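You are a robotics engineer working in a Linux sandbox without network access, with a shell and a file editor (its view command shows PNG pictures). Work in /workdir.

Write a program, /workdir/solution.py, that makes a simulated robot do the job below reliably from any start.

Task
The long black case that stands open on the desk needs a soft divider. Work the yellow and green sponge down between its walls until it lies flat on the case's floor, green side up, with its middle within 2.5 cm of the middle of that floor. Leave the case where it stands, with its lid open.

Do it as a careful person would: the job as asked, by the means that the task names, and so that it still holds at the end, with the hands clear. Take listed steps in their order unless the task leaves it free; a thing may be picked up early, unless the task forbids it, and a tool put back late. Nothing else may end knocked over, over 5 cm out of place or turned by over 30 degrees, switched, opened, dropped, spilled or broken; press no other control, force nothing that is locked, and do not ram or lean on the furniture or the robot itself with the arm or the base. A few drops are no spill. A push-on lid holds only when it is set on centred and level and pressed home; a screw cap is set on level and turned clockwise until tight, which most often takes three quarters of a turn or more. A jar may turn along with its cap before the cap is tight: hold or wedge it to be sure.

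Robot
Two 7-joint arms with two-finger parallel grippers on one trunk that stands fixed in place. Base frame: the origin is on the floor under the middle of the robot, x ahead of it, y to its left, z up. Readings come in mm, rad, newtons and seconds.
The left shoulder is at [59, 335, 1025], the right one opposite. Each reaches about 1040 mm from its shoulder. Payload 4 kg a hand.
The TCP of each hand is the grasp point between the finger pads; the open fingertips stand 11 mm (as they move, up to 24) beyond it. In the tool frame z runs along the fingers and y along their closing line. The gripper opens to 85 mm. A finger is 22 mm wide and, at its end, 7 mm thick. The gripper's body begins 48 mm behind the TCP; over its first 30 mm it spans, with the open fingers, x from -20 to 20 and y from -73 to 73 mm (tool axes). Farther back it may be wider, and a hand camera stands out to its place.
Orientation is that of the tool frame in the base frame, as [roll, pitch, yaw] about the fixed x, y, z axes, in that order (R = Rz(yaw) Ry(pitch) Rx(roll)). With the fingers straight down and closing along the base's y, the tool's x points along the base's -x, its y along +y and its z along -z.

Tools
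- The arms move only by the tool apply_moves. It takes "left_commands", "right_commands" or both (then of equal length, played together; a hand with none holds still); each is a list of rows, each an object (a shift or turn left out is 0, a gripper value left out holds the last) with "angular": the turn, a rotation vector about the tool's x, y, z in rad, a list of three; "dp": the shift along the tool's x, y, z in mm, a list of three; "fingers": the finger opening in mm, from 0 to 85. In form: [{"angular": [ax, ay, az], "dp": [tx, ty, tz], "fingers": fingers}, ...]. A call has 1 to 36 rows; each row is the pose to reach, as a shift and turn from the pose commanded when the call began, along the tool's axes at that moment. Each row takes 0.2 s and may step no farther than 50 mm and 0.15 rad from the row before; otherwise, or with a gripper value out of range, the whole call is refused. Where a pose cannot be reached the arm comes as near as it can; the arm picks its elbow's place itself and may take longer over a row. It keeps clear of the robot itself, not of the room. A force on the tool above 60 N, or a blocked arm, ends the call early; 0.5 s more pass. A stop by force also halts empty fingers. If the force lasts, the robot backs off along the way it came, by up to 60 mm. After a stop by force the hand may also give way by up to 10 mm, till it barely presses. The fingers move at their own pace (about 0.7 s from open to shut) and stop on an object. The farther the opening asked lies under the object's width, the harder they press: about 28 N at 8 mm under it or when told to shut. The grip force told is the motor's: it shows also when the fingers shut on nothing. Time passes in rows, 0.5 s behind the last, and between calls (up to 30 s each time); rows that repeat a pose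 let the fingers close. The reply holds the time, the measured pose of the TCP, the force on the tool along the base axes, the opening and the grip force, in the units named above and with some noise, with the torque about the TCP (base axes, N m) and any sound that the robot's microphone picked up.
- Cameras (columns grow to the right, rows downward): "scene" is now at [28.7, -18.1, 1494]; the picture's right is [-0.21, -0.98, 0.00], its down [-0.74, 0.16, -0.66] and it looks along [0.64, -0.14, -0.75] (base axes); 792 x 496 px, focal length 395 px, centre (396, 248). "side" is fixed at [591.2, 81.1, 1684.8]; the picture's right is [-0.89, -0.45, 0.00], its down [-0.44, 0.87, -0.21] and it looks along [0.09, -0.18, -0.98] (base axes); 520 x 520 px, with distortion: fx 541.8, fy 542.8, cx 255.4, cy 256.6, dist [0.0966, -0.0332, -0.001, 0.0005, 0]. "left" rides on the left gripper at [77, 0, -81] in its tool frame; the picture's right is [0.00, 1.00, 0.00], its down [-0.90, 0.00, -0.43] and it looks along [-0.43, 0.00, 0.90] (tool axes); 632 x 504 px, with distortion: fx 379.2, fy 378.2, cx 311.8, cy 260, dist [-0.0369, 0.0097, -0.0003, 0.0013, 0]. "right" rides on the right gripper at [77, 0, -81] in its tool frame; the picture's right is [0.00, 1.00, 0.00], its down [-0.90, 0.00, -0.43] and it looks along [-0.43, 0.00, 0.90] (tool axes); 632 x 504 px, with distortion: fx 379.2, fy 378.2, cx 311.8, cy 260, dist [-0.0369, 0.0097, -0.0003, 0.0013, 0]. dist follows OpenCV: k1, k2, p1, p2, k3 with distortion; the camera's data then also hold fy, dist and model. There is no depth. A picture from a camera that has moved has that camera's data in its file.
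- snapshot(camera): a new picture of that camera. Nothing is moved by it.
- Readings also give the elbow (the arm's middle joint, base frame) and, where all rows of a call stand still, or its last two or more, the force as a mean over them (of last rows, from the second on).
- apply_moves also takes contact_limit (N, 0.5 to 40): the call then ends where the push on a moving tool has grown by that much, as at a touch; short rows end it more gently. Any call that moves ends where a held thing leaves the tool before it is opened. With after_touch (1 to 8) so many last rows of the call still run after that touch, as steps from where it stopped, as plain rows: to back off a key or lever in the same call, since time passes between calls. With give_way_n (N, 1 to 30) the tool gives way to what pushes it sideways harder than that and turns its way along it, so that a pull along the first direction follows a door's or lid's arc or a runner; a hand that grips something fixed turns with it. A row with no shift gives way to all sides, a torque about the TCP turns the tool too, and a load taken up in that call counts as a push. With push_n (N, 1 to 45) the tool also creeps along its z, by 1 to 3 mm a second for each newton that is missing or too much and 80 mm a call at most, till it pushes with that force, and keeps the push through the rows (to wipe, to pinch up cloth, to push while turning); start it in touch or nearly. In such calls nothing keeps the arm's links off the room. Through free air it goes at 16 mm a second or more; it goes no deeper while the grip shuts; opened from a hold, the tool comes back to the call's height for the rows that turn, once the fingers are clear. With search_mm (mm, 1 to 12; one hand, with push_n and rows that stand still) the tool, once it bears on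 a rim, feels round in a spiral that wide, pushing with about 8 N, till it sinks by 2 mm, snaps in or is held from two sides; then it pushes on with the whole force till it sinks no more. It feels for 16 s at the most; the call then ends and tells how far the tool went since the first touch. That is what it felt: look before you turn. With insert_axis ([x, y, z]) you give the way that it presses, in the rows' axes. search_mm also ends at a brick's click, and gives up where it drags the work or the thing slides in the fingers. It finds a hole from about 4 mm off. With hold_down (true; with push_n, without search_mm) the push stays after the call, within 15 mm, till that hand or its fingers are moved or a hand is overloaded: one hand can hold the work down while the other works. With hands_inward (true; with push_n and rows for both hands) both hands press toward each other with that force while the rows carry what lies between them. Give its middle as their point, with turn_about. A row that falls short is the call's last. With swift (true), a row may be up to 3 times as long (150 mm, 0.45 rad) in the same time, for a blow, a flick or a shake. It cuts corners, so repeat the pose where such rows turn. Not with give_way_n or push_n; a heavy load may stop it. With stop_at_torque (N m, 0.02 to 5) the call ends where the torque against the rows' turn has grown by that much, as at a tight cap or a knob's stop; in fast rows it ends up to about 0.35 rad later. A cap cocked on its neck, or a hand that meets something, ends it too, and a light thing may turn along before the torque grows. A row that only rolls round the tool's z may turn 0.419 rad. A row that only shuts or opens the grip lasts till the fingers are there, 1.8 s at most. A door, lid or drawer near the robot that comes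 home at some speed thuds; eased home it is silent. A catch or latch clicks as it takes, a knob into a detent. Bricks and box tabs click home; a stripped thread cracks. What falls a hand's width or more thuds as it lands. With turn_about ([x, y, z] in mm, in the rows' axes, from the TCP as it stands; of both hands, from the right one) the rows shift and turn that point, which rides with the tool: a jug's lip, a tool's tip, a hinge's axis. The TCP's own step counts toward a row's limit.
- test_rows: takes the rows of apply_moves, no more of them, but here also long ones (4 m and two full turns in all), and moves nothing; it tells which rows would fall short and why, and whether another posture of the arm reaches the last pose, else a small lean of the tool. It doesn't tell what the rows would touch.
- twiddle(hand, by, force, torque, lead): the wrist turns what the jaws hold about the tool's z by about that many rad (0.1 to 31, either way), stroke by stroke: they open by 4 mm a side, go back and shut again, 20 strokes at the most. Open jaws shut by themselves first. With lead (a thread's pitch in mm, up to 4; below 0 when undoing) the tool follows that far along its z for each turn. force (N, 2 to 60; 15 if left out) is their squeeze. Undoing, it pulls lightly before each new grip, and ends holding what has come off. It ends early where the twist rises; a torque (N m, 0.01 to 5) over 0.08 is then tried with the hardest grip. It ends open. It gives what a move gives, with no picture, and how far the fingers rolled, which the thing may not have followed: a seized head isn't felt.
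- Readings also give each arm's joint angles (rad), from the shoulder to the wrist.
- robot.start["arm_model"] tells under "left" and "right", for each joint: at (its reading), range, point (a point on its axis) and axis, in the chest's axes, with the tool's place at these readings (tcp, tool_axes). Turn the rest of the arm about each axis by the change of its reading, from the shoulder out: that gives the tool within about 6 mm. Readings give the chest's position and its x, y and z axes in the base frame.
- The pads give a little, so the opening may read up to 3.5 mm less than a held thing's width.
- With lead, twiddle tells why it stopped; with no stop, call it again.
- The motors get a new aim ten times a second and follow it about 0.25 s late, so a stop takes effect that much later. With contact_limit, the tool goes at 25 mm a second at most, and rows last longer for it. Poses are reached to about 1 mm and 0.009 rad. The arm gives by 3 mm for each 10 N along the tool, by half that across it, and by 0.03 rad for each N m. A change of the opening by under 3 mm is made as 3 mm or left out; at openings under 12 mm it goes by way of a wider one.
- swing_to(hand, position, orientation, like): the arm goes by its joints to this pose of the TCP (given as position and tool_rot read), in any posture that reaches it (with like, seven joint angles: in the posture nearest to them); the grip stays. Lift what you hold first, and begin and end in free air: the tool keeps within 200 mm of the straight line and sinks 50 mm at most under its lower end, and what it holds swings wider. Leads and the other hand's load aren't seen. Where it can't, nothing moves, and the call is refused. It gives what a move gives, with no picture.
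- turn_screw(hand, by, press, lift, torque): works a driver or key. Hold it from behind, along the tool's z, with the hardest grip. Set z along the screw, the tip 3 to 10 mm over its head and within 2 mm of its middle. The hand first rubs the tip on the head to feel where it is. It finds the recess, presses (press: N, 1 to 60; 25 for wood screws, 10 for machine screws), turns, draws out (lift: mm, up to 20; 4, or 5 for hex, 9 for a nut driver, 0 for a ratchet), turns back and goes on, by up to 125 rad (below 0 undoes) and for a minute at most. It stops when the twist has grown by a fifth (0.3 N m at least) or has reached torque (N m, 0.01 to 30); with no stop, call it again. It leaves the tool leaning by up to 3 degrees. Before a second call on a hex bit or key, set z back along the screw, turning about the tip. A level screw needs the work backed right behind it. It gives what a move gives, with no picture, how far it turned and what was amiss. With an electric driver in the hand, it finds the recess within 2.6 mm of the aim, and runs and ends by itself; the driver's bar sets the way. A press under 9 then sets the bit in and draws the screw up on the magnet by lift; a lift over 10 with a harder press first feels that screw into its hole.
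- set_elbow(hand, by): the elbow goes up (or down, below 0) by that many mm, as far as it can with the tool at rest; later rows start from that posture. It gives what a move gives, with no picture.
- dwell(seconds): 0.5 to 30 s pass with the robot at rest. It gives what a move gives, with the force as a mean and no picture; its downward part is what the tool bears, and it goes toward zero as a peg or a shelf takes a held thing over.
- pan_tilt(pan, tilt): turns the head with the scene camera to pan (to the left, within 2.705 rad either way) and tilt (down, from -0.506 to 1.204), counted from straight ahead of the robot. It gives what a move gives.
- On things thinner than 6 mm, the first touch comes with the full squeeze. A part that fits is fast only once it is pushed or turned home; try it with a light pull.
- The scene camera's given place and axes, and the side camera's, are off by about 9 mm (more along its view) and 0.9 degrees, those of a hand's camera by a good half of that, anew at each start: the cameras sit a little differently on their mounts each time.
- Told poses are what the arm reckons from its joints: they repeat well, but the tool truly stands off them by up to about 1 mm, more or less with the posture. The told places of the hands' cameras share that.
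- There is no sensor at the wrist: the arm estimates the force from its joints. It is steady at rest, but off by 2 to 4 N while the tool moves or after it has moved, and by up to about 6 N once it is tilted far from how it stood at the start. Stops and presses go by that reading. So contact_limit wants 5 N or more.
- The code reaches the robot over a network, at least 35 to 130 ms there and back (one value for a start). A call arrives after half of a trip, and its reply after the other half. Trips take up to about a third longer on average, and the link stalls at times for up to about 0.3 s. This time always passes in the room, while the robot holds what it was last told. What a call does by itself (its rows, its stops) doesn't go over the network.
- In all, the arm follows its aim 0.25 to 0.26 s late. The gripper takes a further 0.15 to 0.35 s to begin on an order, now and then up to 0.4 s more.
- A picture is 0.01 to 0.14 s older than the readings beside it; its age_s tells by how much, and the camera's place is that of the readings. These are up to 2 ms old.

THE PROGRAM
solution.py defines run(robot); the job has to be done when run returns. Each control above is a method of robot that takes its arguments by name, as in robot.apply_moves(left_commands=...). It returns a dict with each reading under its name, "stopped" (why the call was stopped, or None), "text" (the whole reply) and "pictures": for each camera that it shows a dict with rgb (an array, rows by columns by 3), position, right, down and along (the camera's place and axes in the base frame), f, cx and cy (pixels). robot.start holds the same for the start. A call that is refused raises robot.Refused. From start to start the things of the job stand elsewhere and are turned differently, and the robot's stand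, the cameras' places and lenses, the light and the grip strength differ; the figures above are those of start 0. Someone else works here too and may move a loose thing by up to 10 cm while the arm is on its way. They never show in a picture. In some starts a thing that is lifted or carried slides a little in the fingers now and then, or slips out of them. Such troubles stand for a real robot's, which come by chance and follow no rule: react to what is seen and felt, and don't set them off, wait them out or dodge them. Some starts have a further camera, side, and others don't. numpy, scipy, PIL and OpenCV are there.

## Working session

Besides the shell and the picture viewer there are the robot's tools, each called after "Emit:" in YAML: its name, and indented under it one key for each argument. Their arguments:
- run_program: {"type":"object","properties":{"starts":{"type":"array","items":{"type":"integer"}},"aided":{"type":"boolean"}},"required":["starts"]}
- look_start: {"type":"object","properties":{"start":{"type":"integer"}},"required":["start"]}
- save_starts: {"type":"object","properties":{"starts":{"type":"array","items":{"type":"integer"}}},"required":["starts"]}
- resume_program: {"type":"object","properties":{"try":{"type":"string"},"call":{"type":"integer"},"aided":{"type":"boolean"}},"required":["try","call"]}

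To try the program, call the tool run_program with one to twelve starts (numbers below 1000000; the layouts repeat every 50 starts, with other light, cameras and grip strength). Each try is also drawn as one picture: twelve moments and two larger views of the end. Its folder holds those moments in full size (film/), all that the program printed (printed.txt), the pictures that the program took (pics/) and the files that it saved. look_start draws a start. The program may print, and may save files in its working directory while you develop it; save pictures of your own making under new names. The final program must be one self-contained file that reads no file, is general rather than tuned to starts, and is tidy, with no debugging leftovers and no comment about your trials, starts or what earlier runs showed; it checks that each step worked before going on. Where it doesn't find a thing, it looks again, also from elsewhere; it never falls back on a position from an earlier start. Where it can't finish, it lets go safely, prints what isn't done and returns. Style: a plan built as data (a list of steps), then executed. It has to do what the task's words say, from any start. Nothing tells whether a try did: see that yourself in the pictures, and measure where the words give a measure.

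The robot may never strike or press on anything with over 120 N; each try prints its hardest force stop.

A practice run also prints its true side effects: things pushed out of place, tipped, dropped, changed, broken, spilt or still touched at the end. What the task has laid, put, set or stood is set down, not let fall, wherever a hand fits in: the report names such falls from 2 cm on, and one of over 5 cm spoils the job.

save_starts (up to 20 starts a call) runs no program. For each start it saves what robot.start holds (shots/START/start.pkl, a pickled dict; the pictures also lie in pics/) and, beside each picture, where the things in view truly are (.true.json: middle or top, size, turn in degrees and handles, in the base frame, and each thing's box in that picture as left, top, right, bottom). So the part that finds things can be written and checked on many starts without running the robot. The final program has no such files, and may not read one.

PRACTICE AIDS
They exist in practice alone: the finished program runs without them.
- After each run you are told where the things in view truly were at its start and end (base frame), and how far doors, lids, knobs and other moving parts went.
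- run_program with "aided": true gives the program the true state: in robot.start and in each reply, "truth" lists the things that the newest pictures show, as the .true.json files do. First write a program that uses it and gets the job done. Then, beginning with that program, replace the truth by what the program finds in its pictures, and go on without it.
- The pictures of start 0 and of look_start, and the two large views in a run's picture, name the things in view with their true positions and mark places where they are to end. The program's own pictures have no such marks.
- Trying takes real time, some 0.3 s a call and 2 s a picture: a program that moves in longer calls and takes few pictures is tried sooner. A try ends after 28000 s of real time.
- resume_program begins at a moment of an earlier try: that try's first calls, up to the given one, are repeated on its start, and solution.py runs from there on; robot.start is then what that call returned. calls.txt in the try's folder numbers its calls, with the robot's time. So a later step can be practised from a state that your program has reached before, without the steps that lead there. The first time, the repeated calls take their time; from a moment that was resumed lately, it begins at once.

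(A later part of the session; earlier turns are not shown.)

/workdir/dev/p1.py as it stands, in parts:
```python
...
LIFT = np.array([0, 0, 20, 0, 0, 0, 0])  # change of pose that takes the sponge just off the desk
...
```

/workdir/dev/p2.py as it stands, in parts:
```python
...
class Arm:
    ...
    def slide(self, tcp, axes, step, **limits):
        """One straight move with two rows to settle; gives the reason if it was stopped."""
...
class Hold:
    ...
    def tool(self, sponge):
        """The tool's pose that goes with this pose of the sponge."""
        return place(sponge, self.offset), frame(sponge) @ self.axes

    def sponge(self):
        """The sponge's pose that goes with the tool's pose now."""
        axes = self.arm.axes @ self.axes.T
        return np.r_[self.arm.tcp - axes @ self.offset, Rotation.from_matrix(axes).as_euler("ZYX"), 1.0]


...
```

```bash
cd /workdir && cat dev/p1.py
```

```text
"""Wedge the sponge crosswise into the open case, as a divider that lies flat on the case's floor.

The sponge is a little longer than the case is wide inside. A hand takes it by its long sides, lowers it
between the walls and lets go; the fingertips then press down each end till the camera shows it flat.
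The hands lean forward to reach the desk and carry their cameras on top, so these look nearly straight down.

Lengths are in mm and angles in rad. A pose is (x, y, z, yaw, pitch, roll, stretch along its own x).
The case's origin is the middle of its underside, with x toward the lid. The sponge's origin is the middle
of its green face, with x along its length.
"""
import functools
import itertools

import cv2
import numpy as np
from scipy.ndimage import map_coordinates
from scipy.optimize import least_squares
from scipy.spatial.transform import Rotation

DESK_GUESS = 750.0                     # only seeds the search; the height is then measured
SPONGE = np.array([96.0, 66.0, 32.0])
CASE = np.array([100.0, 220.0, 52.0])
WALL = 5.0                             # thickness of the case's walls and floor
LID_SLOPE = np.radians(65)
SEATED = WALL + SPONGE[2]              # height of the green face over the desk when the job is done

REST_JOINTS = [-0.15, 0.17, -0.05, 1.95, -0.1, 0.6, 0.3]
LEANS = np.radians(np.arange(25, 66))  # how far a hand may lean forward from the vertical
STEEPEST_IN_CASE = np.radians(49)      # beyond this the knuckles meet the front wall too early
CRUISE = 185.0                         # height of the TCP over the desk that clears the lid
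OPEN, AROUND, GRIP, PRESS = 85.0, 74.0, 42.0, 28.0  # finger openings
LIFT = np.array([0, 0, 20, 0, 0, 0, 0])  # change of pose that takes the sponge just off the desk
FORE = -2.5                            # the sponge enters a little nearer the front wall than the lid
SETBACKS = 8                           # how often the plan may go back to an earlier step


class Setback(Exception):
    """A step has not worked. `resume` is the step to go on from, or None if there is no way on."""

    def __init__(self, reason, resume="survey"):
        super().__init__(reason)
        self.resume = resume


# ---------------------------------------------------------------- shapes

def turn(axis, angle):
    return Rotation.from_euler(axis, angle).as_matrix()


def wrap(angle):
    """The angle folded into half a turn around zero."""
    return (angle + np.pi / 2) % np.pi - np.pi / 2


def make_pose(origin, yaw=0.0):
    return np.r_[origin, yaw, 0.0, 0.0, 1.0]


def frame(pose):
    return turn("ZYX", pose[3:6])


def place(pose, points):
    """Points of a thing's own frame, in the base frame."""
    return (np.asarray(points, float) * [pose[6], 1, 1]) @ frame(pose).T + pose[:3]


def local(pose, points):
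    """Points of the base frame, in a thing's own frame."""
    return (np.asarray(points, float) - pose[:3]) @ frame(pose)


def box(low, high):
    return np.array(list(itertools.product(*zip(low, high))), float)


def rounded(half_a, half_b, radius):
    """The rim of a rectangle with rounded corners."""
    arc = np.linspace(0, np.pi / 2, 4)
    corner = np.c_[half_a + radius * (np.cos(arc) - 1), half_b + radius * (np.sin(arc) - 1)]
    return np.vstack([corner * signs for signs in itertools.product((-1, 1), repeat=2)])


HINGE = np.array([CASE[0] / 2, 0, CASE[2]])
LID_AXES = turn("y", -LID_SLOPE)
BODY = np.array([(-49.5, -109.0, 0.0), (49.5, 109.0, 51.0)])  # opposite corners, less the rounded edges
LID = np.array([(0.6, -109.0, -4.5), (103.7, 109.0, -0.7)])   # the same in the lid's axes, from the hinge
CASE_SOLIDS = [box(*BODY), box(*LID) @ LID_AXES.T + HINGE]
SPONGE_SOLID = box(-SPONGE * [0.5, 0.5, 1], SPONGE * [0.5, 0.5, 0])
GREEN = np.array([(x, y, z) for x, y in rounded(47.1, 32.2, 7.3) for z in (-1.5, -6.0)])
PINCHED = GREEN * [1, 0.93, 1]                                # a grip on the middle narrows the ends too
OPEN_PADS = [np.array([(x, side * y, z - 8.2) for x, z in rounded(10.7, 19, 4.5) for y in (42.5, 48.9)])
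             for side in (-1, 1)]


def tip_reach(opening):
    """How far the fingertips stand beyond the TCP; the linkage moves them forward as they shut."""
    return np.sqrt(57.5 ** 2 - (opening / 2 - 5.5) ** 2) - 33.0


def gripper_solids(opening):
    """Convex parts that enclose the fingers and the body, in the tool frame."""
    tip, inner = tip_reach(opening), opening / 2
    solids = [box((-20, -73, -80), (20, 73, -50))]
    for side in (-1, 1):
        def section(half_width, thickness, z):
            return box((-half_width, side * inner, z), (half_width, side * (inner + thickness), z))[::2]
        solids += [np.r_[section(11, 8, tip), section(11, 13, tip - 12), section(12, 15, tip - 35)],
                   np.r_[section(12, 15, tip - 35), section(14, 31, tip - 48), section(14, 31, -55)]]
    return solids


def skin(solids):
    """Points spread over convex solids: their corners and points between each two of them."""
    return np.array([a + share * (b - a) for solid in solids for a, b in itertools.combinations(solid, 2)
                     for share in np.linspace(0, 1, 5)])


@functools.lru_cache(maxsize=None)
def gripper_sweep(opening):
    """Points on the gripper, in the tool frame, as it shuts from this opening to its grip."""
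    return np.vstack([skin(gripper_solids(width)) for width in np.linspace(opening, GRIP, 3)])


def case_gap(case, points):
    """The least distance from these points to the case's body, taken as solid, and to its lid."""
    def gap(bounds, spots):
        return np.linalg.norm(spots - np.clip(spots, *bounds), axis=1).min()

    spots = local(case, points)
    return min(gap(BODY, spots), gap(LID, (spots - HINGE) @ LID_AXES))


def leaning(lean, heading=0.0):
    """Tool axes with the fingers down and forward, closing across the heading, and the camera on top."""
    return turn("z", heading) @ turn("y", -lean) @ np.diag([1.0, -1.0, -1.0])


# ---------------------------------------------------------------- seeing

class View:
    """One picture, with its camera's geometry and the colour maps that tell desk, case and sponge apart."""

    def __init__(self, picture, shift=(0, 0, 0)):
        self.axes = np.array([picture[key] for key in ("right", "down", "along")], float)
        self.eye = np.array(picture["position"], float) + np.asarray(shift) @ self.axes
        self.focal = np.array([picture["f"], picture.get("fy", picture["f"])], float)
        self.centre = np.array([picture["cx"], picture["cy"]], float)
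        self.dist = np.array(picture.get("dist", np.zeros(5)), float)
        red, green, blue = cv2.split(cv2.GaussianBlur(picture["rgb"].astype(np.float32), (0, 0), 0.9))
        self.warmth = np.sqrt(np.maximum(np.maximum(red, green) - blue, 0) + 20)
        tint = (red - blue) / (red + blue + 12)
        self.wood = np.clip((tint - 0.15) / 0.35, 0, 1)
        self.not_grey = np.maximum(self.wood, np.clip((-tint - 0.08) / 0.15, 0, 1))
        leafy = np.minimum((green - red) / (green + red + 8), (green - blue) / (green + blue + 8))
        self.not_green = 1 - np.clip(leafy / 0.13, 0, 1)
        self.redness = (red - green) / 10
        self.hidden = np.zeros(red.shape, np.uint8)

    def project(self, points):
        ray = (np.asarray(points, float) - self.eye) @ self.axes.T
        depth = np.maximum(ray[..., 2], 1.0)
        x, y = np.clip(ray[..., 0] / depth, -1.5, 1.5), np.clip(ray[..., 1] / depth, -1.5, 1.5)
        k1, k2, p1, p2, k3 = self.dist
        r2 = x * x + y * y
        gain = 1 + r2 * (k1 + r2 * (k2 + r2 * k3))
        bent = [x * gain + 2 * p1 * x * y + p2 * (r2 + 2 * x * x),
                y * gain + 2 * p2 * x * y + p1 * (r2 + 2 * y * y)]
        return np.stack(bent, -1) * self.focal + self.centre

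    def lift(self, pixels, height):
        """Where the rays through these pixels meet a level plane."""
        plain = (np.asarray(pixels, float).reshape(-1, 1, 2) - self.centre) / self.focal
        plain = cv2.undistortPoints(plain, np.eye(3), self.dist)[:, 0]
        rays = np.c_[plain, np.ones(len(plain))] @ self.axes
        return self.eye + rays * ((height - self.eye[2]) / np.minimum(rays[:, 2], -1e-3))[:, None]

    def hide(self, points):
        """Mark what lies behind the convex hull of these points as unseen."""
        cv2.fillConvexPoly(self.hidden, cv2.convexHull(self.project(points).astype(np.int32)), 1)

    def shows(self, pixels):
        rows, cols = self.hidden.shape
        u, v = np.moveaxis(np.round(pixels).astype(int), -1, 0)
        inside = (u >= 2) & (u < cols - 2) & (v >= 2) & (v < rows - 2)
        return inside & (self.hidden[v.clip(0, rows - 1), u.clip(0, cols - 1)] == 0)

    def sample(self, layer, pixels):
        return map_coordinates(getattr(self, layer), [pixels[..., 1], pixels[..., 0]], order=1, mode="nearest")


def outline(view, solids, pose, spacing):
    """Points on the silhouette of joined convex solids, in their own frame, with outward image normals."""
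    flat = [view.project(place(pose, solid)).astype(np.float32) for solid in solids]
    orders = [cv2.convexHull(pixels, returnPoints=False)[:, 0] for pixels in flat]
    points, normals = [], []
    for k, (solid, pixels, order) in enumerate(zip(solids, flat, orders)):
        others = [flat[j][orders[j]] for j in range(len(solids)) if j != k]
        for a, b in zip(order, np.roll(order, -1)):
            edge = pixels[b] - pixels[a]
            normal = np.array([edge[1], -edge[0]]) / max(np.linalg.norm(edge), 1e-6)
            count = int(round(np.linalg.norm(solid[b] - solid[a]) / spacing))
            for share in (np.arange(count) + 0.5) / max(count, 1):
                beside = tuple((pixels[a] + share * edge + 8 * normal).tolist())
                if all(cv2.pointPolygonTest(hull, beside, False) < 0 for hull in others):
                    points.append(solid[a] + share * (solid[b] - solid[a]))
                    normals.append(normal)
    return np.reshape(points, (-1, 3)), np.reshape(normals, (-1, 2))


def contrast(view, layer, points, normals, shifts, gap):
    """For each shift of an outline: how much higher the layer is `gap` pixels outside it than inside."""
    pixels = view.project(points + shifts[:, None])
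    outer, inner = pixels + gap * normals, pixels - gap * normals
    seen = view.shows(outer) & view.shows(inner)
    return ((view.sample(layer, outer) - view.sample(layer, inner)) * seen).sum(1) / (seen.sum(1) + 10)


def find_edges(view, solids, pose, spacing, layer, reach):
    """Search across the outline, `reach` pixels each way, for the steepest outward rise of the layer."""
    points, normals = outline(view, solids, pose, spacing)
    pixels = view.project(place(pose, points))
    seen = view.shows(pixels + 3 * normals) & view.shows(pixels - 3 * normals)
    points, normals, pixels = points[seen], normals[seen], pixels[seen]
    steps = np.arange(-reach - 1.5, reach + 1.6, 0.25)
    probes = pixels[:, None] + steps[:, None] * normals[:, None]
    profile = view.sample(layer, probes)
    rise = (profile[:, 12:] - profile[:, :-12]) * view.shows(probes[:, 6:-6])
    weight = np.maximum(rise - 0.8 * rise.max(1, keepdims=True), 0) + 1e-9
    weight *= np.abs(steps[6:-6] - steps[6:-6][rise.argmax(1), None]) < 2
    edges = pixels + (weight @ steps[6:-6] / weight.sum(1))[:, None] * normals
    found = rise.max(1) > {"wood": 0.15, "not_green": 0.15, "warmth": 0.6, "redness": 0.4}[layer]
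    return view, points[found], normals[found], edges[found], len(points)


def fit_outline(views, solids, pose, free, passes, spacing, slack=1.5):
    """Adjust the `free` numbers of a pose till its silhouette lies on the edges in the views.

    Gives the pose, the share of the outline in sight that has an edge within `slack` pixels,
    and the length in sight.
    """
    start, pose = np.array(pose, float), np.array(pose, float)
    units = np.array([1, 1, 1, 0.02, 0.02, 0.02, 0.02])[free]
    for layer, reach in passes:
        matches = [find_edges(view, solids, pose, spacing, layer, reach) for view in views]
        if sum(len(match[1]) for match in matches) < 12:
            return start, 0.0, spacing * sum(match[4] for match in matches)

        def misses(change):
            pose[free] = start[free] + change * units
            return np.concatenate([((view.project(place(pose, points)) - edges) * normals).sum(1)
                                   for view, points, normals, edges, _ in matches])

        best = least_squares(lambda change: np.r_[misses(change), 0.03 * change],
                             (pose - start)[free] / units, loss="cauchy", f_scale=max(reach / 4, 0.7))
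        close = np.sum(np.abs(misses(best.x)) < slack)
    in_sight = sum(match[4] for match in matches)
    return pose, close / in_sight, spacing * in_sight


def mount_shift(view, tcp, axes):
    """How far a hand camera sits off its told place, from its open fingertips seen against the desk."""
    pads = [pad @ axes.T for pad in OPEN_PADS]
    across, along = np.arange(-13, 13.1, 1.0), np.arange(-26, 26.1, 2.0)
    shifts = np.array(list(itertools.product(across, across, along))) @ view.axes
    points, normals = outline(view, pads, make_pose(tcp), 1.2)
    tips = (points @ axes)[:, 2] > 3
    score = contrast(view, "warmth", tcp + points[tips], normals[tips], shifts, 3)
    pose = make_pose(tcp + shifts[score.argmax()])
    view.hidden[int(view.project(pose[:3] + axes @ [0, 0, 11])[1]):] = 1
    pose, support, _ = fit_outline([view], pads, pose, [0, 1, 2], [("warmth", 5), ("warmth", 4)], 0.7, 2.5)
    return view.axes @ (tcp - pose[:3]), support


def search_case(view, centre, spans, pitch, yaws):
    """Rough poses of the case around `centre`, best first: a dark shape with desk all around it."""
    inner = np.vstack([0.7 * solid + 0.3 * solid.mean(0) for solid in CASE_SOLIDS])
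    shifts = pitch * np.array([(x - 4.5, y - 4.5, 0) for x in range(10) for y in range(10)])
    tiles = [np.arange(5 * pitch - span, span, 10 * pitch) for span in spans]
    results = []
    for dx, dy in itertools.product(*tiles):
        tile = []
        for yaw in yaws:
            pose = make_pose(centre + np.array([dx, dy, 0]), yaw)
            points, normals = outline(view, CASE_SOLIDS, pose, 15)
            gap = view.focal[0] * 2 * pitch / np.linalg.norm(pose[:3] - view.eye)
            score = contrast(view, "wood", place(pose, points), normals, shifts, gap)
            score -= view.sample("not_grey", view.project(place(pose, inner) + shifts[:, None])).mean(1)
            tile.append((score.max(), make_pose(pose[:3] + shifts[score.argmax()], yaw)))
        results.append(max(tile, key=lambda result: result[0]))
    return sorted(results, key=lambda result: -result[0])


def fit_case(view, pose, free=(0, 1, 3)):
    passes = [("wood", 16), ("wood", 8), ("warmth", 4), ("warmth", 3)]
    return fit_outline([view], CASE_SOLIDS, pose, list(free), passes, 3)


def case_has_left(view, pose):
    """Whether bare desk shows where the case's opening and lid should be."""
    opening = [(x, y, CASE[2]) for x in np.linspace(-40, 40, 9) for y in np.linspace(-100, 100, 21)]
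    lid = np.array([(x, y, 0) for x in np.linspace(15, 95, 9) for y in np.linspace(-100, 100, 21)])
    pixels = view.project(place(pose, np.vstack([opening, lid @ LID_AXES.T + HINGE])))
    return np.sum(view.sample("wood", pixels[view.shows(pixels)]) > 0.8) > 12


def search_sponge(view, height, case):
    """Rough poses, best first, of green patches of the sponge's size that lie on the desk or at the case."""
    mask = (cv2.GaussianBlur(view.not_green, (0, 0), 0.8) < 0.5).astype(np.uint8)
    mask = cv2.morphologyEx(mask, cv2.MORPH_OPEN, np.ones((3, 3), np.uint8))
    ring = np.array([(65 * np.cos(a), 50 * np.sin(a), 0) for a in np.linspace(0, 2 * np.pi, 24)])
    results = []
    for contour in cv2.findContours(mask, cv2.RETR_EXTERNAL, cv2.CHAIN_APPROX_NONE)[0]:
        rim = view.lift(contour, height)[:, :2].astype(np.float32)
        middle, sides, angle = cv2.minAreaRect(rim)
        fill = cv2.contourArea(rim) / max(sides[0] * sides[1], 1)
        misfit = np.abs(np.log(np.sort(np.maximum(sides, 1))[::-1] / SPONGE[:2])).sum() + 1 - fill
        pose = make_pose([*middle, height], wrap(np.radians(angle + (90 if sides[0] < sides[1] else 0))))
        if case_gap(case, [pose[:3]]) > 40:
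            around = view.project(place(pose, ring))
            misfit += 1 - np.median(np.r_[view.sample("wood", around[view.shows(around)]), 0])
        if misfit < 1.0:
            results.append((misfit + np.linalg.norm(pose[:2] - case[:2]) / 1000, pose))
    return [pose for _, pose in sorted(results, key=lambda result: result[0])]


def fit_sponge(views, pose, free=(0, 1, 3), reach=14, layer=GREEN):
    passes = [("not_green", reach), ("not_green", reach / 2), ("not_green", 5), ("redness", 4)]
    return fit_outline(views, [layer], pose, list(free), passes, 2, slack=2.5)
```

```bash
cd /workdir && cat dev/p2.py
```

```text
# ---------------------------------------------------------------- moving

class Arm:
    """One arm, with its hand and that hand's camera."""

    def __init__(self, job, name):
        self.job, self.name = job, name
        start = job.robot.start
        model = start["arm_model"][name]
        shoulder, elbow, wrist = np.array(model["point"], float)[[1, 3, 5]]
        self.shoulder = shoulder @ np.array(start["chest axes"]) + start["chest position"]
        self.span = np.linalg.norm(elbow - shoulder) + np.linalg.norm(wrist - elbow) - 17
        self.hand_length = np.linalg.norm(model["tcp"] - wrist)
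        self.rest = np.array([520, 1.1 * self.shoulder[1], 1000])
        camera = start["pictures"][name]
        self.eye = (camera["position"] - self.tcp) @ self.axes
        self.along, self.down = camera["along"] @ self.axes, camera["down"] @ self.axes
        self.mount = None

    def reading(self, key):
        return self.job.readings[f"{self.name}_{key}"]

    @property
    def tcp(self):
        return np.array(self.reading("position"), float)

    @property
    def axes(self):
        return turn("xyz", self.reading("tool_rot"))

    def reaches(self, tcp, axes):
        return np.linalg.norm(tcp - self.hand_length * axes[:, 2] - self.shoulder) <= self.span

    def play(self, rows, **limits):
        self.job.readings = self.job.robot.apply_moves(**{f"{self.name}_commands": rows}, **limits)
        return self.job.readings["stopped"]

    def grip(self, opening):
        if abs(self.reading("gripper_width") - opening) > 1.5:
            self.play([{"fingers": opening}])

    def slide(self, tcp, axes, step, **limits):
        """One straight move with two rows to settle; gives the reason if it was stopped."""
        shift = (tcp - self.tcp) @ self.axes
        swing = Rotation.from_matrix(self.axes.T @ axes).as_rotvec()
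        count = int(np.clip(np.ceil(max(np.linalg.norm(shift) / step, np.linalg.norm(swing) / 0.12)), 1, 34))
        shares = np.minimum(np.arange(1, count + 3) / count, 1)
        return self.play([{"dp": (share * shift).tolist(), "angular": (share * swing).tolist()}
                          for share in shares], **limits)

    def move(self, tcp, axes=None, step=35, within=4.0):
        """A straight move through free air, repeated if it ends more than `within` off."""
        axes = self.axes if axes is None else axes
        for _ in range(2):
            stopped = self.slide(tcp, axes, step)
            if stopped:
                raise Setback(f"the {self.name} hand was stopped: {stopped}")
            if np.linalg.norm(self.tcp - tcp) <= within:
                return
        if np.linalg.norm(self.tcp - tcp) > 6:
            raise Setback(f"the {self.name} hand fell short of its aim")

    def lower(self, tcp, axes, force):
        """A slow move that ends early at this force; gives the height by which it fell short."""
        self.slide(tcp, axes, 5, contact_limit=force)
        return self.tcp[2] - tcp[2]

    def rise(self, height):
        """Go straight up to this height, leaning further if the arm cannot reach it otherwise."""
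        tcp = np.r_[self.tcp[:2], height]
        if self.tcp[2] < height - 5:
            options = [self.axes @ turn("y", more) for more in np.radians(np.arange(0, 30))]
            self.move(tcp, next((axes for axes in options if self.reaches(tcp, axes)), self.axes), 20)

    def travel(self, tcp, axes):
        """Go to a pose by a way that passes over the lid."""
        cruise = self.job.case[2] + CRUISE
        self.rise(cruise)
        above = np.r_[tcp[:2], max(tcp[2], cruise)]
        if above[2] > tcp[2] + 5:
            options = [axes @ turn("y", more) for more in np.radians(np.arange(0, 30))]
            self.move(above, next((option for option in options if self.reaches(above, option)), axes))
        self.move(tcp, axes)

    def park(self):
        if np.linalg.norm(self.tcp - self.rest) > 20:
            self.travel(self.rest, leaning(LEANS[0]))

    def take_turn(self):
        """Clear the desk of the other hand."""
        for arm in self.job.arms:
            if arm is not self:
                arm.park()

    def viewpoint(self, target, heading, height, below):
        """The least leaning pose from which the camera, `height` over a target, sees it `below` its axis."""
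        for lean in LEANS:
            axes = leaning(lean, heading)
            ray = axes @ (self.along + np.tan(below) * self.down)
            tcp = target + ray * height / ray[2] - axes @ self.eye
            if self.reaches(tcp, axes):
                return tcp, axes
        raise Setback(f"the {self.name} hand cannot get over what it has to look at", None)

    def look(self):
        return self.view(self.job.picture(self.name))

    def view(self, picture):
        """A picture just taken by the hand's camera, corrected for its mount and with the gripper masked."""
        view = View(picture, np.zeros(3) if self.mount is None else self.mount)
        for solid in gripper_solids(self.reading("gripper_width")):
            view.hide(self.tcp + solid @ self.axes.T)
        return view


class Hold:
    """How the sponge sits in a hand: the tool's place and axes in the sponge's frame.

    A hand that cannot come squarely may be twisted about the vertical, or tilted away from the case.
    """

    def __init__(self, arm, lean, raised, twist=0.0, tilt=0.0):
        self.arm, self.lean = arm, lean
        self.axes = turn("x", tilt) @ leaning(lean, twist)
        self.offset = [0, 0, raised] - 12 * self.axes[:, 2] * [1, 1, 0]
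        self.opening = OPEN if twist else AROUND

    def tool(self, sponge):
        """The tool's pose that goes with this pose of the sponge."""
        return place(sponge, self.offset), frame(sponge) @ self.axes

    def sponge(self):
        """The sponge's pose that goes with the tool's pose now."""
        axes = self.arm.axes @ self.axes.T
        return np.r_[self.arm.tcp - axes @ self.offset, Rotation.from_matrix(axes).as_euler("ZYX"), 1.0]


class Job:
    """The robot and what is known so far."""

    def __init__(self, robot):
        self.robot, self.readings = robot, robot.start
        self.arms = [Arm(self, name) for name in ("left", "right")]
        self.case = make_pose([0, 0, DESK_GUESS])
        self.sponge = None
        self.overview = None    # the picture that the case was found in, and its pose by that picture
        self.hold = None
        self.trail = []         # the poses that the held sponge has been carried through

    def picture(self, camera):
        return self.robot.snapshot(camera=camera)["pictures"][camera]

    def in_case(self, x, y, z):
        """A level pose of the sponge, lying across the case, at this place of the case's frame."""
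        return make_pose(place(self.case, [x, y, z]), self.case[3])

    def over_case(self, x=FORE, y=0.0):
        return self.in_case(x, y, CASE[2] + SPONGE[2] + 20)

    def upright_reach(self, arm, point):
        """The least lean with which this arm gets its TCP to a point."""
        return next((lean for lean in LEANS if arm.reaches(point, leaning(lean, self.case[3]))), LEANS[-1])

    def nearest_arm(self, point):
        return min(self.arms, key=lambda arm: np.linalg.norm(point[:2] - arm.shoulder[:2]))


# ---------------------------------------------------------------- finding

def overviews(job):
    """Pictures of the desk from ever other places: the head's first, then the hands'."""
    for pan, tilt in ((0, 0.75), (0.3, 0.65), (-0.3, 0.65)):
        job.readings = job.robot.pan_tilt(pan=pan, tilt=tilt)
        yield View(job.picture("scene"))
    for arm in job.arms:
        for share in (0.2, 1.0):
            arm.travel(np.array([680, share * arm.shoulder[1], 1050]), leaning(np.radians(45)))
            yield arm.look()
        arm.park()


def calibrate(job, arm):
    """Learn how a hand's camera sits on its mount, once each open fingertip has been seen over bare desk."""
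    arm.take_turn()
    arm.grip(OPEN)
    side, brightest = np.sign(arm.shoulder[1]), 0
    for x, y in ((-45, 70), (-45, -70), (-65, -35), (-65, 120), (10, 90), (10, -60)):
        arm.travel(*arm.viewpoint(place(job.case, [x, side * y, 0]), job.case[3], 295, np.radians(13)))
        tips = View(job.picture(arm.name))
        tips.warmth = brightest = np.maximum(brightest, tips.warmth)
        shift, support = mount_shift(tips, arm.tcp, arm.axes)
        if support > 0.85:
            break
    if support < 0.5:
        raise Setback(f"the {arm.name} hand's fingertips could not be made out")
    arm.mount = shift


def measure_case(job, arm):
    """Measure the case from above; gives the view that it was measured in."""
    if arm.mount is None:
        calibrate(job, arm)
    arm.take_turn()
    arm.grip(OPEN)
    for x in (-80, -74, -90, -60):
        arm.travel(*arm.viewpoint(place(job.case, [x, 0, 0]), job.case[3], 285, np.radians(13)))
        view = arm.look()
        yaws = job.case[3] + np.radians(np.arange(-30, 31, 5))
        rough = search_case(view, job.case[:3], (105, 105), 7, yaws)[0][1]
        pose, support, length = fit_case(view, rough, (0, 1, 2, 3))
        moved = np.linalg.norm(pose[:2] - job.case[:2])
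        if support > 0.6:
            job.case = pose
            if length > 400 and moved < 30:
                return view
    raise Setback("the case could not be measured")


def measure_sponge(job, arm, view):
    """The sponge's pose in space, from this view and one more from beside it."""
    inward = np.sign(arm.shoulder[1] - arm.tcp[1])
    arm.move(arm.tcp + [-5, 60 * inward, 0])
    views = [view, arm.look()]
    matches = []
    for height in job.case[2] + np.arange(25, 100, 5):
        first, second = (search_sponge(each, height, job.case)[:1] for each in views)
        if first and second:
            matches.append((np.linalg.norm(first[0][:2] - second[0][:2]), first[0]))
    if not matches:
        raise Setback("the sponge is not where it was expected")
    pose, support, _ = fit_sponge(views, min(matches, key=lambda match: match[0])[1], range(7))
    if support < 0.5:
        raise Setback("the sponge's green face could not be measured")
    return pose


def track_sponge(job, arm, allowed):
    """Look again at a sponge that should lie as it did; gives the small change of its pose."""
    seen, support, _ = fit_sponge([arm.look()], job.sponge)
    if support < 0.5 or np.linalg.norm(seen[:2] - job.sponge[:2]) > allowed:
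        raise Setback("the sponge has moved")
    change, job.sponge = seen - job.sponge, seen
    return change


def track_case(job, view):
    """Follow the small shifts that touches give the light case."""
    pose, support, _ = fit_case(view, job.case)
    if support < 0.4:
        raise Setback("the case has moved")
    job.case = pose


def check_hold(job):
    """Make sure that the sponge is in the hand, and learn from its far end how it sits there."""
    hold = job.hold
    view, expected = hold.arm.look(), hold.sponge()
    gripper = view.hidden.copy()
    view.hidden[int(view.project(place(expected, [26, 0, 0]))[1]):] = 1
    seen, support, _ = fit_sponge([view], expected, (0, 1, 2, 3), 30, PINCHED)
    view.hidden = gripper
    if hold.arm.reading("grasp_force") < 1.5 and support < 0.5:
        job.trail = []
        raise Setback("the sponge is not in the hand")
    slid = local(expected, seen[:3])
    if support < 0.4 or np.any(np.abs(slid) > [12, 12, 17]) or abs(seen[3] - expected[3]) > 0.2:
        raise Setback("the sponge sits badly in the hand")
    view.hide(place(seen, SPONGE_SOLID * 1.1))
    return view, seen - expected


# ---------------------------------------------------------------- planning

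def both_ways(sponge):
    """The sponge's pose, named from each end that does not point back at the robot."""
    ways = [frame(sponge) @ turn("z", end) for end in (0, np.pi)]
    return [np.r_[sponge[:3], Rotation.from_matrix(axes).as_euler("ZYX"), 1.0] for axes in ways if axes[0, 0] > -0.3]


def find_hold(job, sponge, goals, leans, twists=(0,), tilts=(0,)):
    """The squarest, most upright and deepest hold that spares the case and reaches one of the goals.

    Gives the hold, the sponge's pose as the hold names it, and that goal; or None.
    """
    on_case = sponge[2] > job.case[2] + SPONGE[2] + 4 and case_gap(job.case, [sponge[:3]]) < 45
    for twist, lean, tilt, arm, source in itertools.product(twists, leans, tilts, job.arms, both_ways(sponge)):
        for raised in (0, 3, 6):
            hold = Hold(arm, lean, raised, twist, tilt)
            tcp, axes = hold.tool(source)
            if not arm.reaches(tcp + [0, 0, 75], axes):
                break
            if on_case or case_gap(job.case, tcp + gripper_sweep(hold.opening) @ axes.T) > 2:
                for goal in goals:
                    if arm.reaches(*hold.tool(goal)):
                        return hold, source, goal
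                break
    return None


def direct_hold(job, sponge):
    """A hold with which one hand can both take the sponge and put it into the case."""
    return find_hold(job, sponge, [job.over_case()], LEANS[LEANS <= STEEPEST_IN_CASE])


def free_spots(job):
    """Poses beside the case where the overview shows room for the sponge, its own place counted as free."""
    view, case = job.overview
    patch = np.array([(x, y, 0) for x in np.linspace(-62, 62, 9) for y in np.linspace(-55, 55, 9)])
    for side, y, x in itertools.product((1, -1), (200, 235), (-15, 5)):
        spots = patch + [x, side * y, 0]
        bare = view.sample("wood", view.project(place(case, spots))) > 0.5
        own = np.abs(local(job.sponge, place(job.case, spots))[:, :2] - [15, 0]) < [85, 55]
        if np.all(bare | own.all(1)):
            for yaw in np.radians([0, 20, -20, 40, -40]):
                yield make_pose(place(job.case, [x, side * y, SPONGE[2]]), job.case[3] + yaw)


def staging_hold(job):
    """A hold that brings the sponge over the nearest spot from which a direct hold is possible."""
    spots = [spot + LIFT for spot in free_spots(job) if direct_hold(job, spot)]
    spots.sort(key=lambda spot: np.linalg.norm(spot[:2] - job.sponge[:2]) + 100 * abs(spot[3] - job.case[3]))
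    found = find_hold(job, job.sponge, spots, LEANS[::2], np.radians([0, 15, -15]), np.radians([0, 12, -12]))
    if not found:
        raise Setback("no hand can take the sponge where it lies", None)
    return found


def clear_route(job, goal):
    """The lowest way for the held sponge to `goal`, as poses, that keeps it and the gripper off the case."""
    hold, start = job.hold, job.hold.sponge()
    load = np.vstack([skin([SPONGE_SOLID]), hold.offset + gripper_sweep(GRIP) @ hold.axes.T])
    for height in (start[2], job.over_case()[2], job.case[2] + CRUISE + 10):
        first, last = (np.r_[pose[:2], max(height, start[2]), pose[3:]] for pose in (start, goal))
        way = [first + share * (last - first) for share in np.linspace(0, 1, 20)]
        if min(case_gap(job.case, place(pose, load)) for pose in way) > 4:
            return [first, last, goal]
    raise Setback("there is no clear way to carry the sponge")


# ---------------------------------------------------------------- handling

def grasp(job, hold, source):
    """Grip the sponge by its long sides, watching it on the way down, and lift it a little."""
    arm = hold.arm
    if arm.mount is None:
        measure_case(job, arm)
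    arm.take_turn()
    tcp, axes = hold.tool(source)
    arm.travel(tcp + [0, 0, 45], axes)
    arm.grip(hold.opening)
    source = source + track_sponge(job, arm, 10)
    if arm.lower(*hold.tool(source), 10) > 5:
        raise Setback("the fingers met something on their way down")
    source = source + track_sponge(job, arm, 4)
    job.hold = hold
    arm.grip(GRIP)
    carry(job, [source + LIFT])
    job.trail = [source]
    check_hold(job)


def carry(job, poses):
    for pose in poses:
        tcp, axes = job.hold.tool(pose)
        if np.linalg.norm(tcp - job.hold.arm.tcp) > 1.5 or np.abs(axes - job.hold.arm.axes).max() > 0.02:
            job.trail.append(job.hold.sponge())
            job.hold.arm.move(tcp, axes, step=20, within=1.5)


def let_go(job):
    """Put a held sponge down where its trail begins, going back a little above it; open the hand and take it up."""
    if job.hold is None:
        return
    hold, trail = job.hold, job.trail
    job.hold, job.trail = None, []
    if trail and hold.arm.reading("grasp_force") >= 1.0:
        for pose in [hold.sponge()] + trail[:0:-1] if len(trail) > 1 else []:
            hold.arm.slide(*hold.tool(pose + LIFT), 20)
        hold.arm.lower(*hold.tool(trail[0]), 10)
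    hold.arm.grip(hold.opening)
    hold.arm.rise(job.case[2] + CRUISE)


def press_end(job, arm, end):
    """Press one end of the sponge (-1 front, 1 back) onto the floor with both fingertips."""
    lean = job.upright_reach(arm, place(job.case, [25, 0, CASE[2] + 75]))
    axes = leaning(lean, job.case[3])
    edge = axes @ [-11, 0, tip_reach(PRESS) - 1]
    inside, depth = CASE[0] / 2 - WALL - 4.5, SEATED - 10
    x = inside - 22 * np.cos(lean) if end > 0 else (CASE[2] - depth) * np.tan(lean) - inside
    y = local(job.case, job.sponge[:3])[1]
    arm.move(place(job.case, [x, y, CASE[2] + 45]) - edge, axes)
    track_case(job, arm.look())
    arm.move(place(job.case, [x, y, CASE[2] + 28]) - edge, axes, within=1.5)
    arm.lower(place(job.case, [x, y, depth]) - edge, axes, 14)
    arm.move(arm.tcp + [0, 0, 55], axes, step=12)


# ---------------------------------------------------------------- how things stand

def always(job):
    return True


def is_held(job):
    return job.hold is not None


def is_outside(job):
    """Whether the sponge does not yet reach down crosswise between the walls."""
    x, y, z = local(job.case, job.sponge[:3])
    return abs(x) > 15 or abs(y) > 85 or z > CASE[2] + 22 or abs(wrap(job.sponge[3] - job.case[3])) > 0.4


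def is_awkward(job):
    return is_outside(job) and not direct_hold(job, job.sponge)


def is_off_centre(job):
    return abs(local(job.case, job.sponge[:3])[1]) > 17


# ---------------------------------------------------------------- the steps

def ready(job):
    """Bring both hands to the sides, out of the head's view, with their cameras on top."""
    orientation = Rotation.from_matrix(leaning(LEANS[0])).as_euler("xyz").tolist()
    for arm in job.arms:
        try:
            job.readings = job.robot.swing_to(hand=arm.name, position=arm.rest.tolist(),
                                              orientation=orientation, like=REST_JOINTS)
        except job.robot.Refused as refusal:
            arm.slide(arm.rest, arm.axes @ turn("z", -np.sign(arm.reading("joint angles")[-1])), 35)
            raise Setback(f"the {arm.name} hand could not swing round: {refusal}", "ready")
        if np.linalg.norm(arm.tcp - arm.rest) > 20:
            raise Setback(f"the {arm.name} hand did not get ready", "ready")


def survey(job):
    """Find the case and the sponge roughly."""
    withdraw(job)
    job.overview = None
    for view in overviews(job):
        if job.overview is None:
            yaws = np.radians(np.arange(-60, 61, 10))
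            score, rough = search_case(view, np.array([800, 0, job.case[2]]), (300, 600), 10, yaws)[0]
            if score < 0.55:
                continue
            job.case = fit_case(view, rough)[0]
            job.overview = view, job.case
        found = search_sponge(view, job.case[2] + SPONGE[2], job.case)
        if found:
            job.sponge = found[0]
            return
    missing = "the sponge's green side" if job.overview else "the case"
    raise Setback(f"{missing} is nowhere to be seen", None)


def measure(job):
    """Measure both things from above, with the hand that is likely to take the sponge."""
    direct = direct_hold(job, make_pose(job.sponge[:3], job.case[3]))
    arm = direct[0].arm if direct else job.nearest_arm(job.sponge)
    measure_case(job, arm)
    for _ in range(3):
        arm.take_turn()
        arm.travel(*arm.viewpoint(job.sponge[:3], 0.0, 260, np.radians(3)))
        view = arm.look()
        found = search_sponge(view, job.case[2] + SPONGE[2], job.case)
        if not found:
            break
        pose, support, _ = fit_sponge([view], found[0])
        moved, job.sponge = np.linalg.norm(pose[:2] - job.sponge[:2]), pose
        if moved < 45:
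            if support < 0.75 or case_gap(job.case, place(pose, skin([SPONGE_SOLID * 0.9]))) == 0:
                job.sponge = measure_sponge(job, arm, view)
            return
        arm = job.nearest_arm(job.sponge)
    raise Setback("the sponge is not where it was seen")


def restage(job):
    """Move the sponge to a spot beside the case from which one hand can put it in."""
    hold, source, goal = staging_hold(job)
    grasp(job, hold, source)
    carry(job, clear_route(job, goal))
    check_hold(job)
    job.sponge = goal - LIFT
    job.trail = [job.sponge]
    let_go(job)
    measure(job)


def take(job):
    """Pick the sponge up in the hold with which it will go into the case."""
    direct = direct_hold(job, job.sponge)
    if not direct:
        raise Setback("the sponge still lies awkwardly", "restage")
    grasp(job, *direct[:2])


def bring(job):
    """Lift the sponge, draw it back from the lid, and carry it along the case to the middle."""
    x, y, _ = local(job.case, job.hold.sponge()[:3])
    carry(job, clear_route(job, job.over_case(min(x, FORE), y)))
    view, _ = check_hold(job)
    head, (overview, case) = View(job.picture("scene")), job.overview
    same_gaze = np.allclose(head.axes, overview.axes, atol=0.01)
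    if case_has_left(view, job.case) or (same_gaze and case_has_left(head, case)):
        raise Setback("the case has moved")
    carry(job, [job.over_case()])


def wedge(job):
    """Centre the sponge between the walls, push it down till its middle is on the floor, and let go."""
    hold, arm = job.hold, job.hold.arm
    for _ in range(3):
        view, slid = check_hold(job)
        track_case(job, view)
        if case_has_left(view, job.case):
            raise Setback("the case has moved")
        slid[2] = 0
        error = job.over_case() - slid - hold.sponge()
        carry(job, [job.over_case() - slid])
        if np.linalg.norm(error[:2]) < 4:
            break
    job.sponge = job.in_case(FORE, 0, SEATED)
    tcp, axes = hold.tool(job.sponge - slid)
    knuckle = (gripper_solids(GRIP)[0] @ axes.T)[:, 2].min()
    tcp[2] = max(tcp[2], job.case[2] + CASE[2] + 5 - knuckle)
    short = arm.lower(tcp, axes, 20)
    job.trail = []
    let_go(job)
    if short > 12:
        raise Setback("the sponge would not go down between the walls")


def shift(job):
    """Pinch a sponge that slants into the case by its high end, and slide it along to the middle."""
    high = max(place(job.sponge, [(-32, 0, 0), (32, 0, 0)]), key=lambda point: point[2])
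    x, y, z = local(job.case, high)
    raised = max(0, CASE[2] + 27 - z)
    if raised > 12:
        raise Setback("the sponge sits too deep to be slid along", None)
    arm = job.nearest_arm(high)
    arm.take_turn()
    source, goal = make_pose(high, job.sponge[3]), job.in_case(x, 0, z)
    hold = Hold(arm, max(job.upright_reach(arm, pose[:3] + [0, 0, 60]) for pose in (source, goal)), raised)
    arm.travel(*hold.tool(source + 2 * LIFT))
    arm.grip(OPEN)
    if arm.lower(*hold.tool(source), 10) > 5:
        raise Setback("the fingers met something on their way down")
    job.hold = hold
    arm.grip(GRIP)
    for pose in (source + LIFT / 3, goal + LIFT / 3, goal):
        arm.move(*hold.tool(pose), step=8)
    let_go(job)


def press(job):
    """Press the sponge's ends down in turn till the camera shows it flat on the floor."""
    arm = job.nearest_arm(job.case)
    for rounds in range(6):
        job.sponge = measure_sponge(job, arm, measure_case(job, arm))
        if is_outside(job) or is_off_centre(job):
            raise Setback("the sponge does not lie across the case's middle", "restage")
        heights = local(job.case, place(job.sponge, SPONGE_SOLID[1::2]))[:, 2] - SEATED
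        if rounds and heights.max() < 4:
            off = np.linalg.norm(local(job.case, job.sponge[:3])[:2])
            print(f"The sponge lies flat across the case, {off:.0f} mm from the middle of its floor.")
            return
        arm.grip(PRESS)
        for end in (-1, 1, -1, 1):
            press_end(job, arm, end)
    raise Setback("the sponge was not seen to stay down", None)


def withdraw(job):
    """Take both hands back to the sides."""
    for arm in job.arms:
        arm.park()


# (name, what to do, when it is needed)
PLAN = [
    ("ready", ready, always),
    ("survey", survey, always),
    ("measure", measure, always),
    ("restage", restage, is_awkward),
    ("take", take, is_outside),
    ("bring", bring, is_held),
    ("wedge", wedge, is_held),
    ("shift", shift, is_off_centre),
    ("press", press, always),
    ("withdraw", withdraw, always),
]


def attempt(step, job):
    """Run a step; gives its Setback, if it had one."""
    try:
        step(job)
    except Setback as setback:
        return setback
    except job.robot.Refused as refusal:
        return Setback(f"a call was refused: {refusal}")
    return None


def run(robot):
    job = Job(robot)
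    names = [name for name, _, _ in PLAN]
    index = setbacks = 0
    while index < len(PLAN):
        name, step, needed = PLAN[index]
        setback = attempt(step, job) if needed(job) else None
        if setback is None:
            index += 1
            continue
        print(f"{name}: {setback}")
        setbacks += 1
        attempt(let_go, job)
        if setback.resume is None or setbacks > SETBACKS:
            attempt(withdraw, job)
            print(f"Not done: the job stopped at the step '{name}', with the hands let go.")
            return
        index = names.index(setback.resume)
```

```bash
cd /workdir && cat dev/dbg.py; echo ------; cat dev/fault.py; ls runs
```

```text
# ---- debug wrappers
np.set_printoptions(precision=1, suppress=True, linewidth=160)
_U = np.array([1, 1, 1, 57.3, 57.3, 57.3, 96])
_LOG = []
def _log(*a):
    _LOG.append(' '.join(str(x) for x in a))
def _wrap(name, fmt):
    f = globals()[name]
    def g(*a, **k):
        r = f(*a, **k); _log('   ', name, fmt(r)); return r
    globals()[name] = g
for _n in ('fit_case', 'fit_sponge'): _wrap(_n, lambda r: '%s %.2f %d' % (r[0] * _U, r[1], r[2]))
_wrap('mount_shift', lambda r: '%s %.2f' % r)
_wrap('check_hold', lambda r: r[1] * _U)
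_wrap('case_has_left', lambda r: r)
def _step(name, f):
    def g(job):
        _log(name, 't=%.0f' % job.readings['clock'])
        try:
            return f(job)
        except Exception as e:
            _log('!!', repr(e)); raise
        finally:
            if job.hold: _log('    hold', job.hold.arm.name, '%.0f' % np.degrees(job.hold.lean), job.hold.offset, job.hold.arm.reading('grasp_force'))
            for t in job.readings.get('truth', []):
                if t['name'] == 'sponge': _log('    TRUE sponge', t['centre'], t['top_z'])
                if t['name'] == 'microphone case inside': _log('    TRUE case', t['top'], t['yaw'])
            open('log.txt', 'w').write('\n'.join(_LOG) + '\n')
    return g
PLAN = [(n, _step(n, f), c) for n, f, c in PLAN]
------

# ---- fault injection
_FAULTS = {720: 'lift', 715: 'lined', 732: 'y125', 575: 'y100', 744: 'y60', 724: 'y25', 617: 'y0', 594: 'belief', 709: 'y110', 590: 'y70', 730: 'y15', 576: 'y140'}
_state = {'done': False}
_carry = carry
def _drop(job):
    _state['done'] = True
    arm = job.hold.arm
    arm.grip(72); arm.grip(GRIP); _log('    DROPPED at', job.hold.sponge() * _U, arm.reading('grasp_force'))
def _fault(job):
    st = job.robot.start
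    return None if _state['done'] else _FAULTS.get(round(st['left_position'][0] + st['left_position'][1]))
def carry(job, poses):
    f = _fault(job)
    if f and f[0] == 'y' and len(poses) == 1 and abs(local(job.case, poses[0][:3])[1]) < 1:
        _carry(job, [job.over_case(float(f[1:]))]); _drop(job)
    _carry(job, poses)
    if f == 'lift' or (f == 'lined' and len(poses) == 3): _drop(job)
_take = dict(PLAN)['take']
def _take2(job):
    if _fault(job) == 'belief':
        _state['done'] = True; job.sponge = job.sponge + [25, 20, 0, 0, 0, 0, 0]
    return _take(job)
PLAN = [(n, _take2 if n == 'take' else f, c) for n, f, c in PLAN]
002_start0
003_start4
004_start4
005_start4
006_start0
006_start1
006_start17
006_start2
007_start0
007_start10
007_start3
007_start5
007_start6
007_start7
007_start8
007_start9
008_start1
008_start17
009_start0
009_start10
009_start11
009_start17
009_start2
009_start3
009_start4
009_start5
009_start6
009_start7
009_start8
009_start9
010_start10
010_start12
010_start13
010_start14
010_start15
010_start16
010_start18
010_start19
010_start5
010_start51
010_start52
010_start53
014_start1010
014_start1012
014_start18
014_start53
014_start67
014_start68
014_start77701
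014_start77706
014_start77707
014_start77714
014_start77716
014_start77718
015_start0
015_start1
015_start10
015_start11
015_start13
015_start14
015_start19
015_start2
015_start3
015_start5
015_start7
015_start9
016_start0
016_start1
016_start19
016_start5
016_start7
016_start9
```

```bash
cd /workdir && sed -i "s/^_take = dict(PLAN)\['take'\]/_take = {n: f for n, f, c in PLAN}['take']/" dev/fault.py && python - <<'E'
s=open('dev/p2.py').read()
old='''        for pose in [hold.sponge()] + trail[:0:-1] if len(trail) > 1 else []:
            hold.arm.slide(*hold.tool(pose + LIFT), 20)
'''
new='''        if len(trail) > 1:
            for pose in [hold.sponge(), *reversed(trail[1:])]:
                hold.arm.slide(*hold.tool(pose + LIFT), 20)
'''
assert old in s
open('dev/p2.py','w').write(s.replace(old,new))
E
cat dev/p1.py dev/p2.py dev/dbg.py dev/fault.py > solution.py && python -c "import solution; print('ok')" && python -m pyflakes solution.py 2>&1 | head
```

```text
ok
python3.13: No module named pyflakes
```

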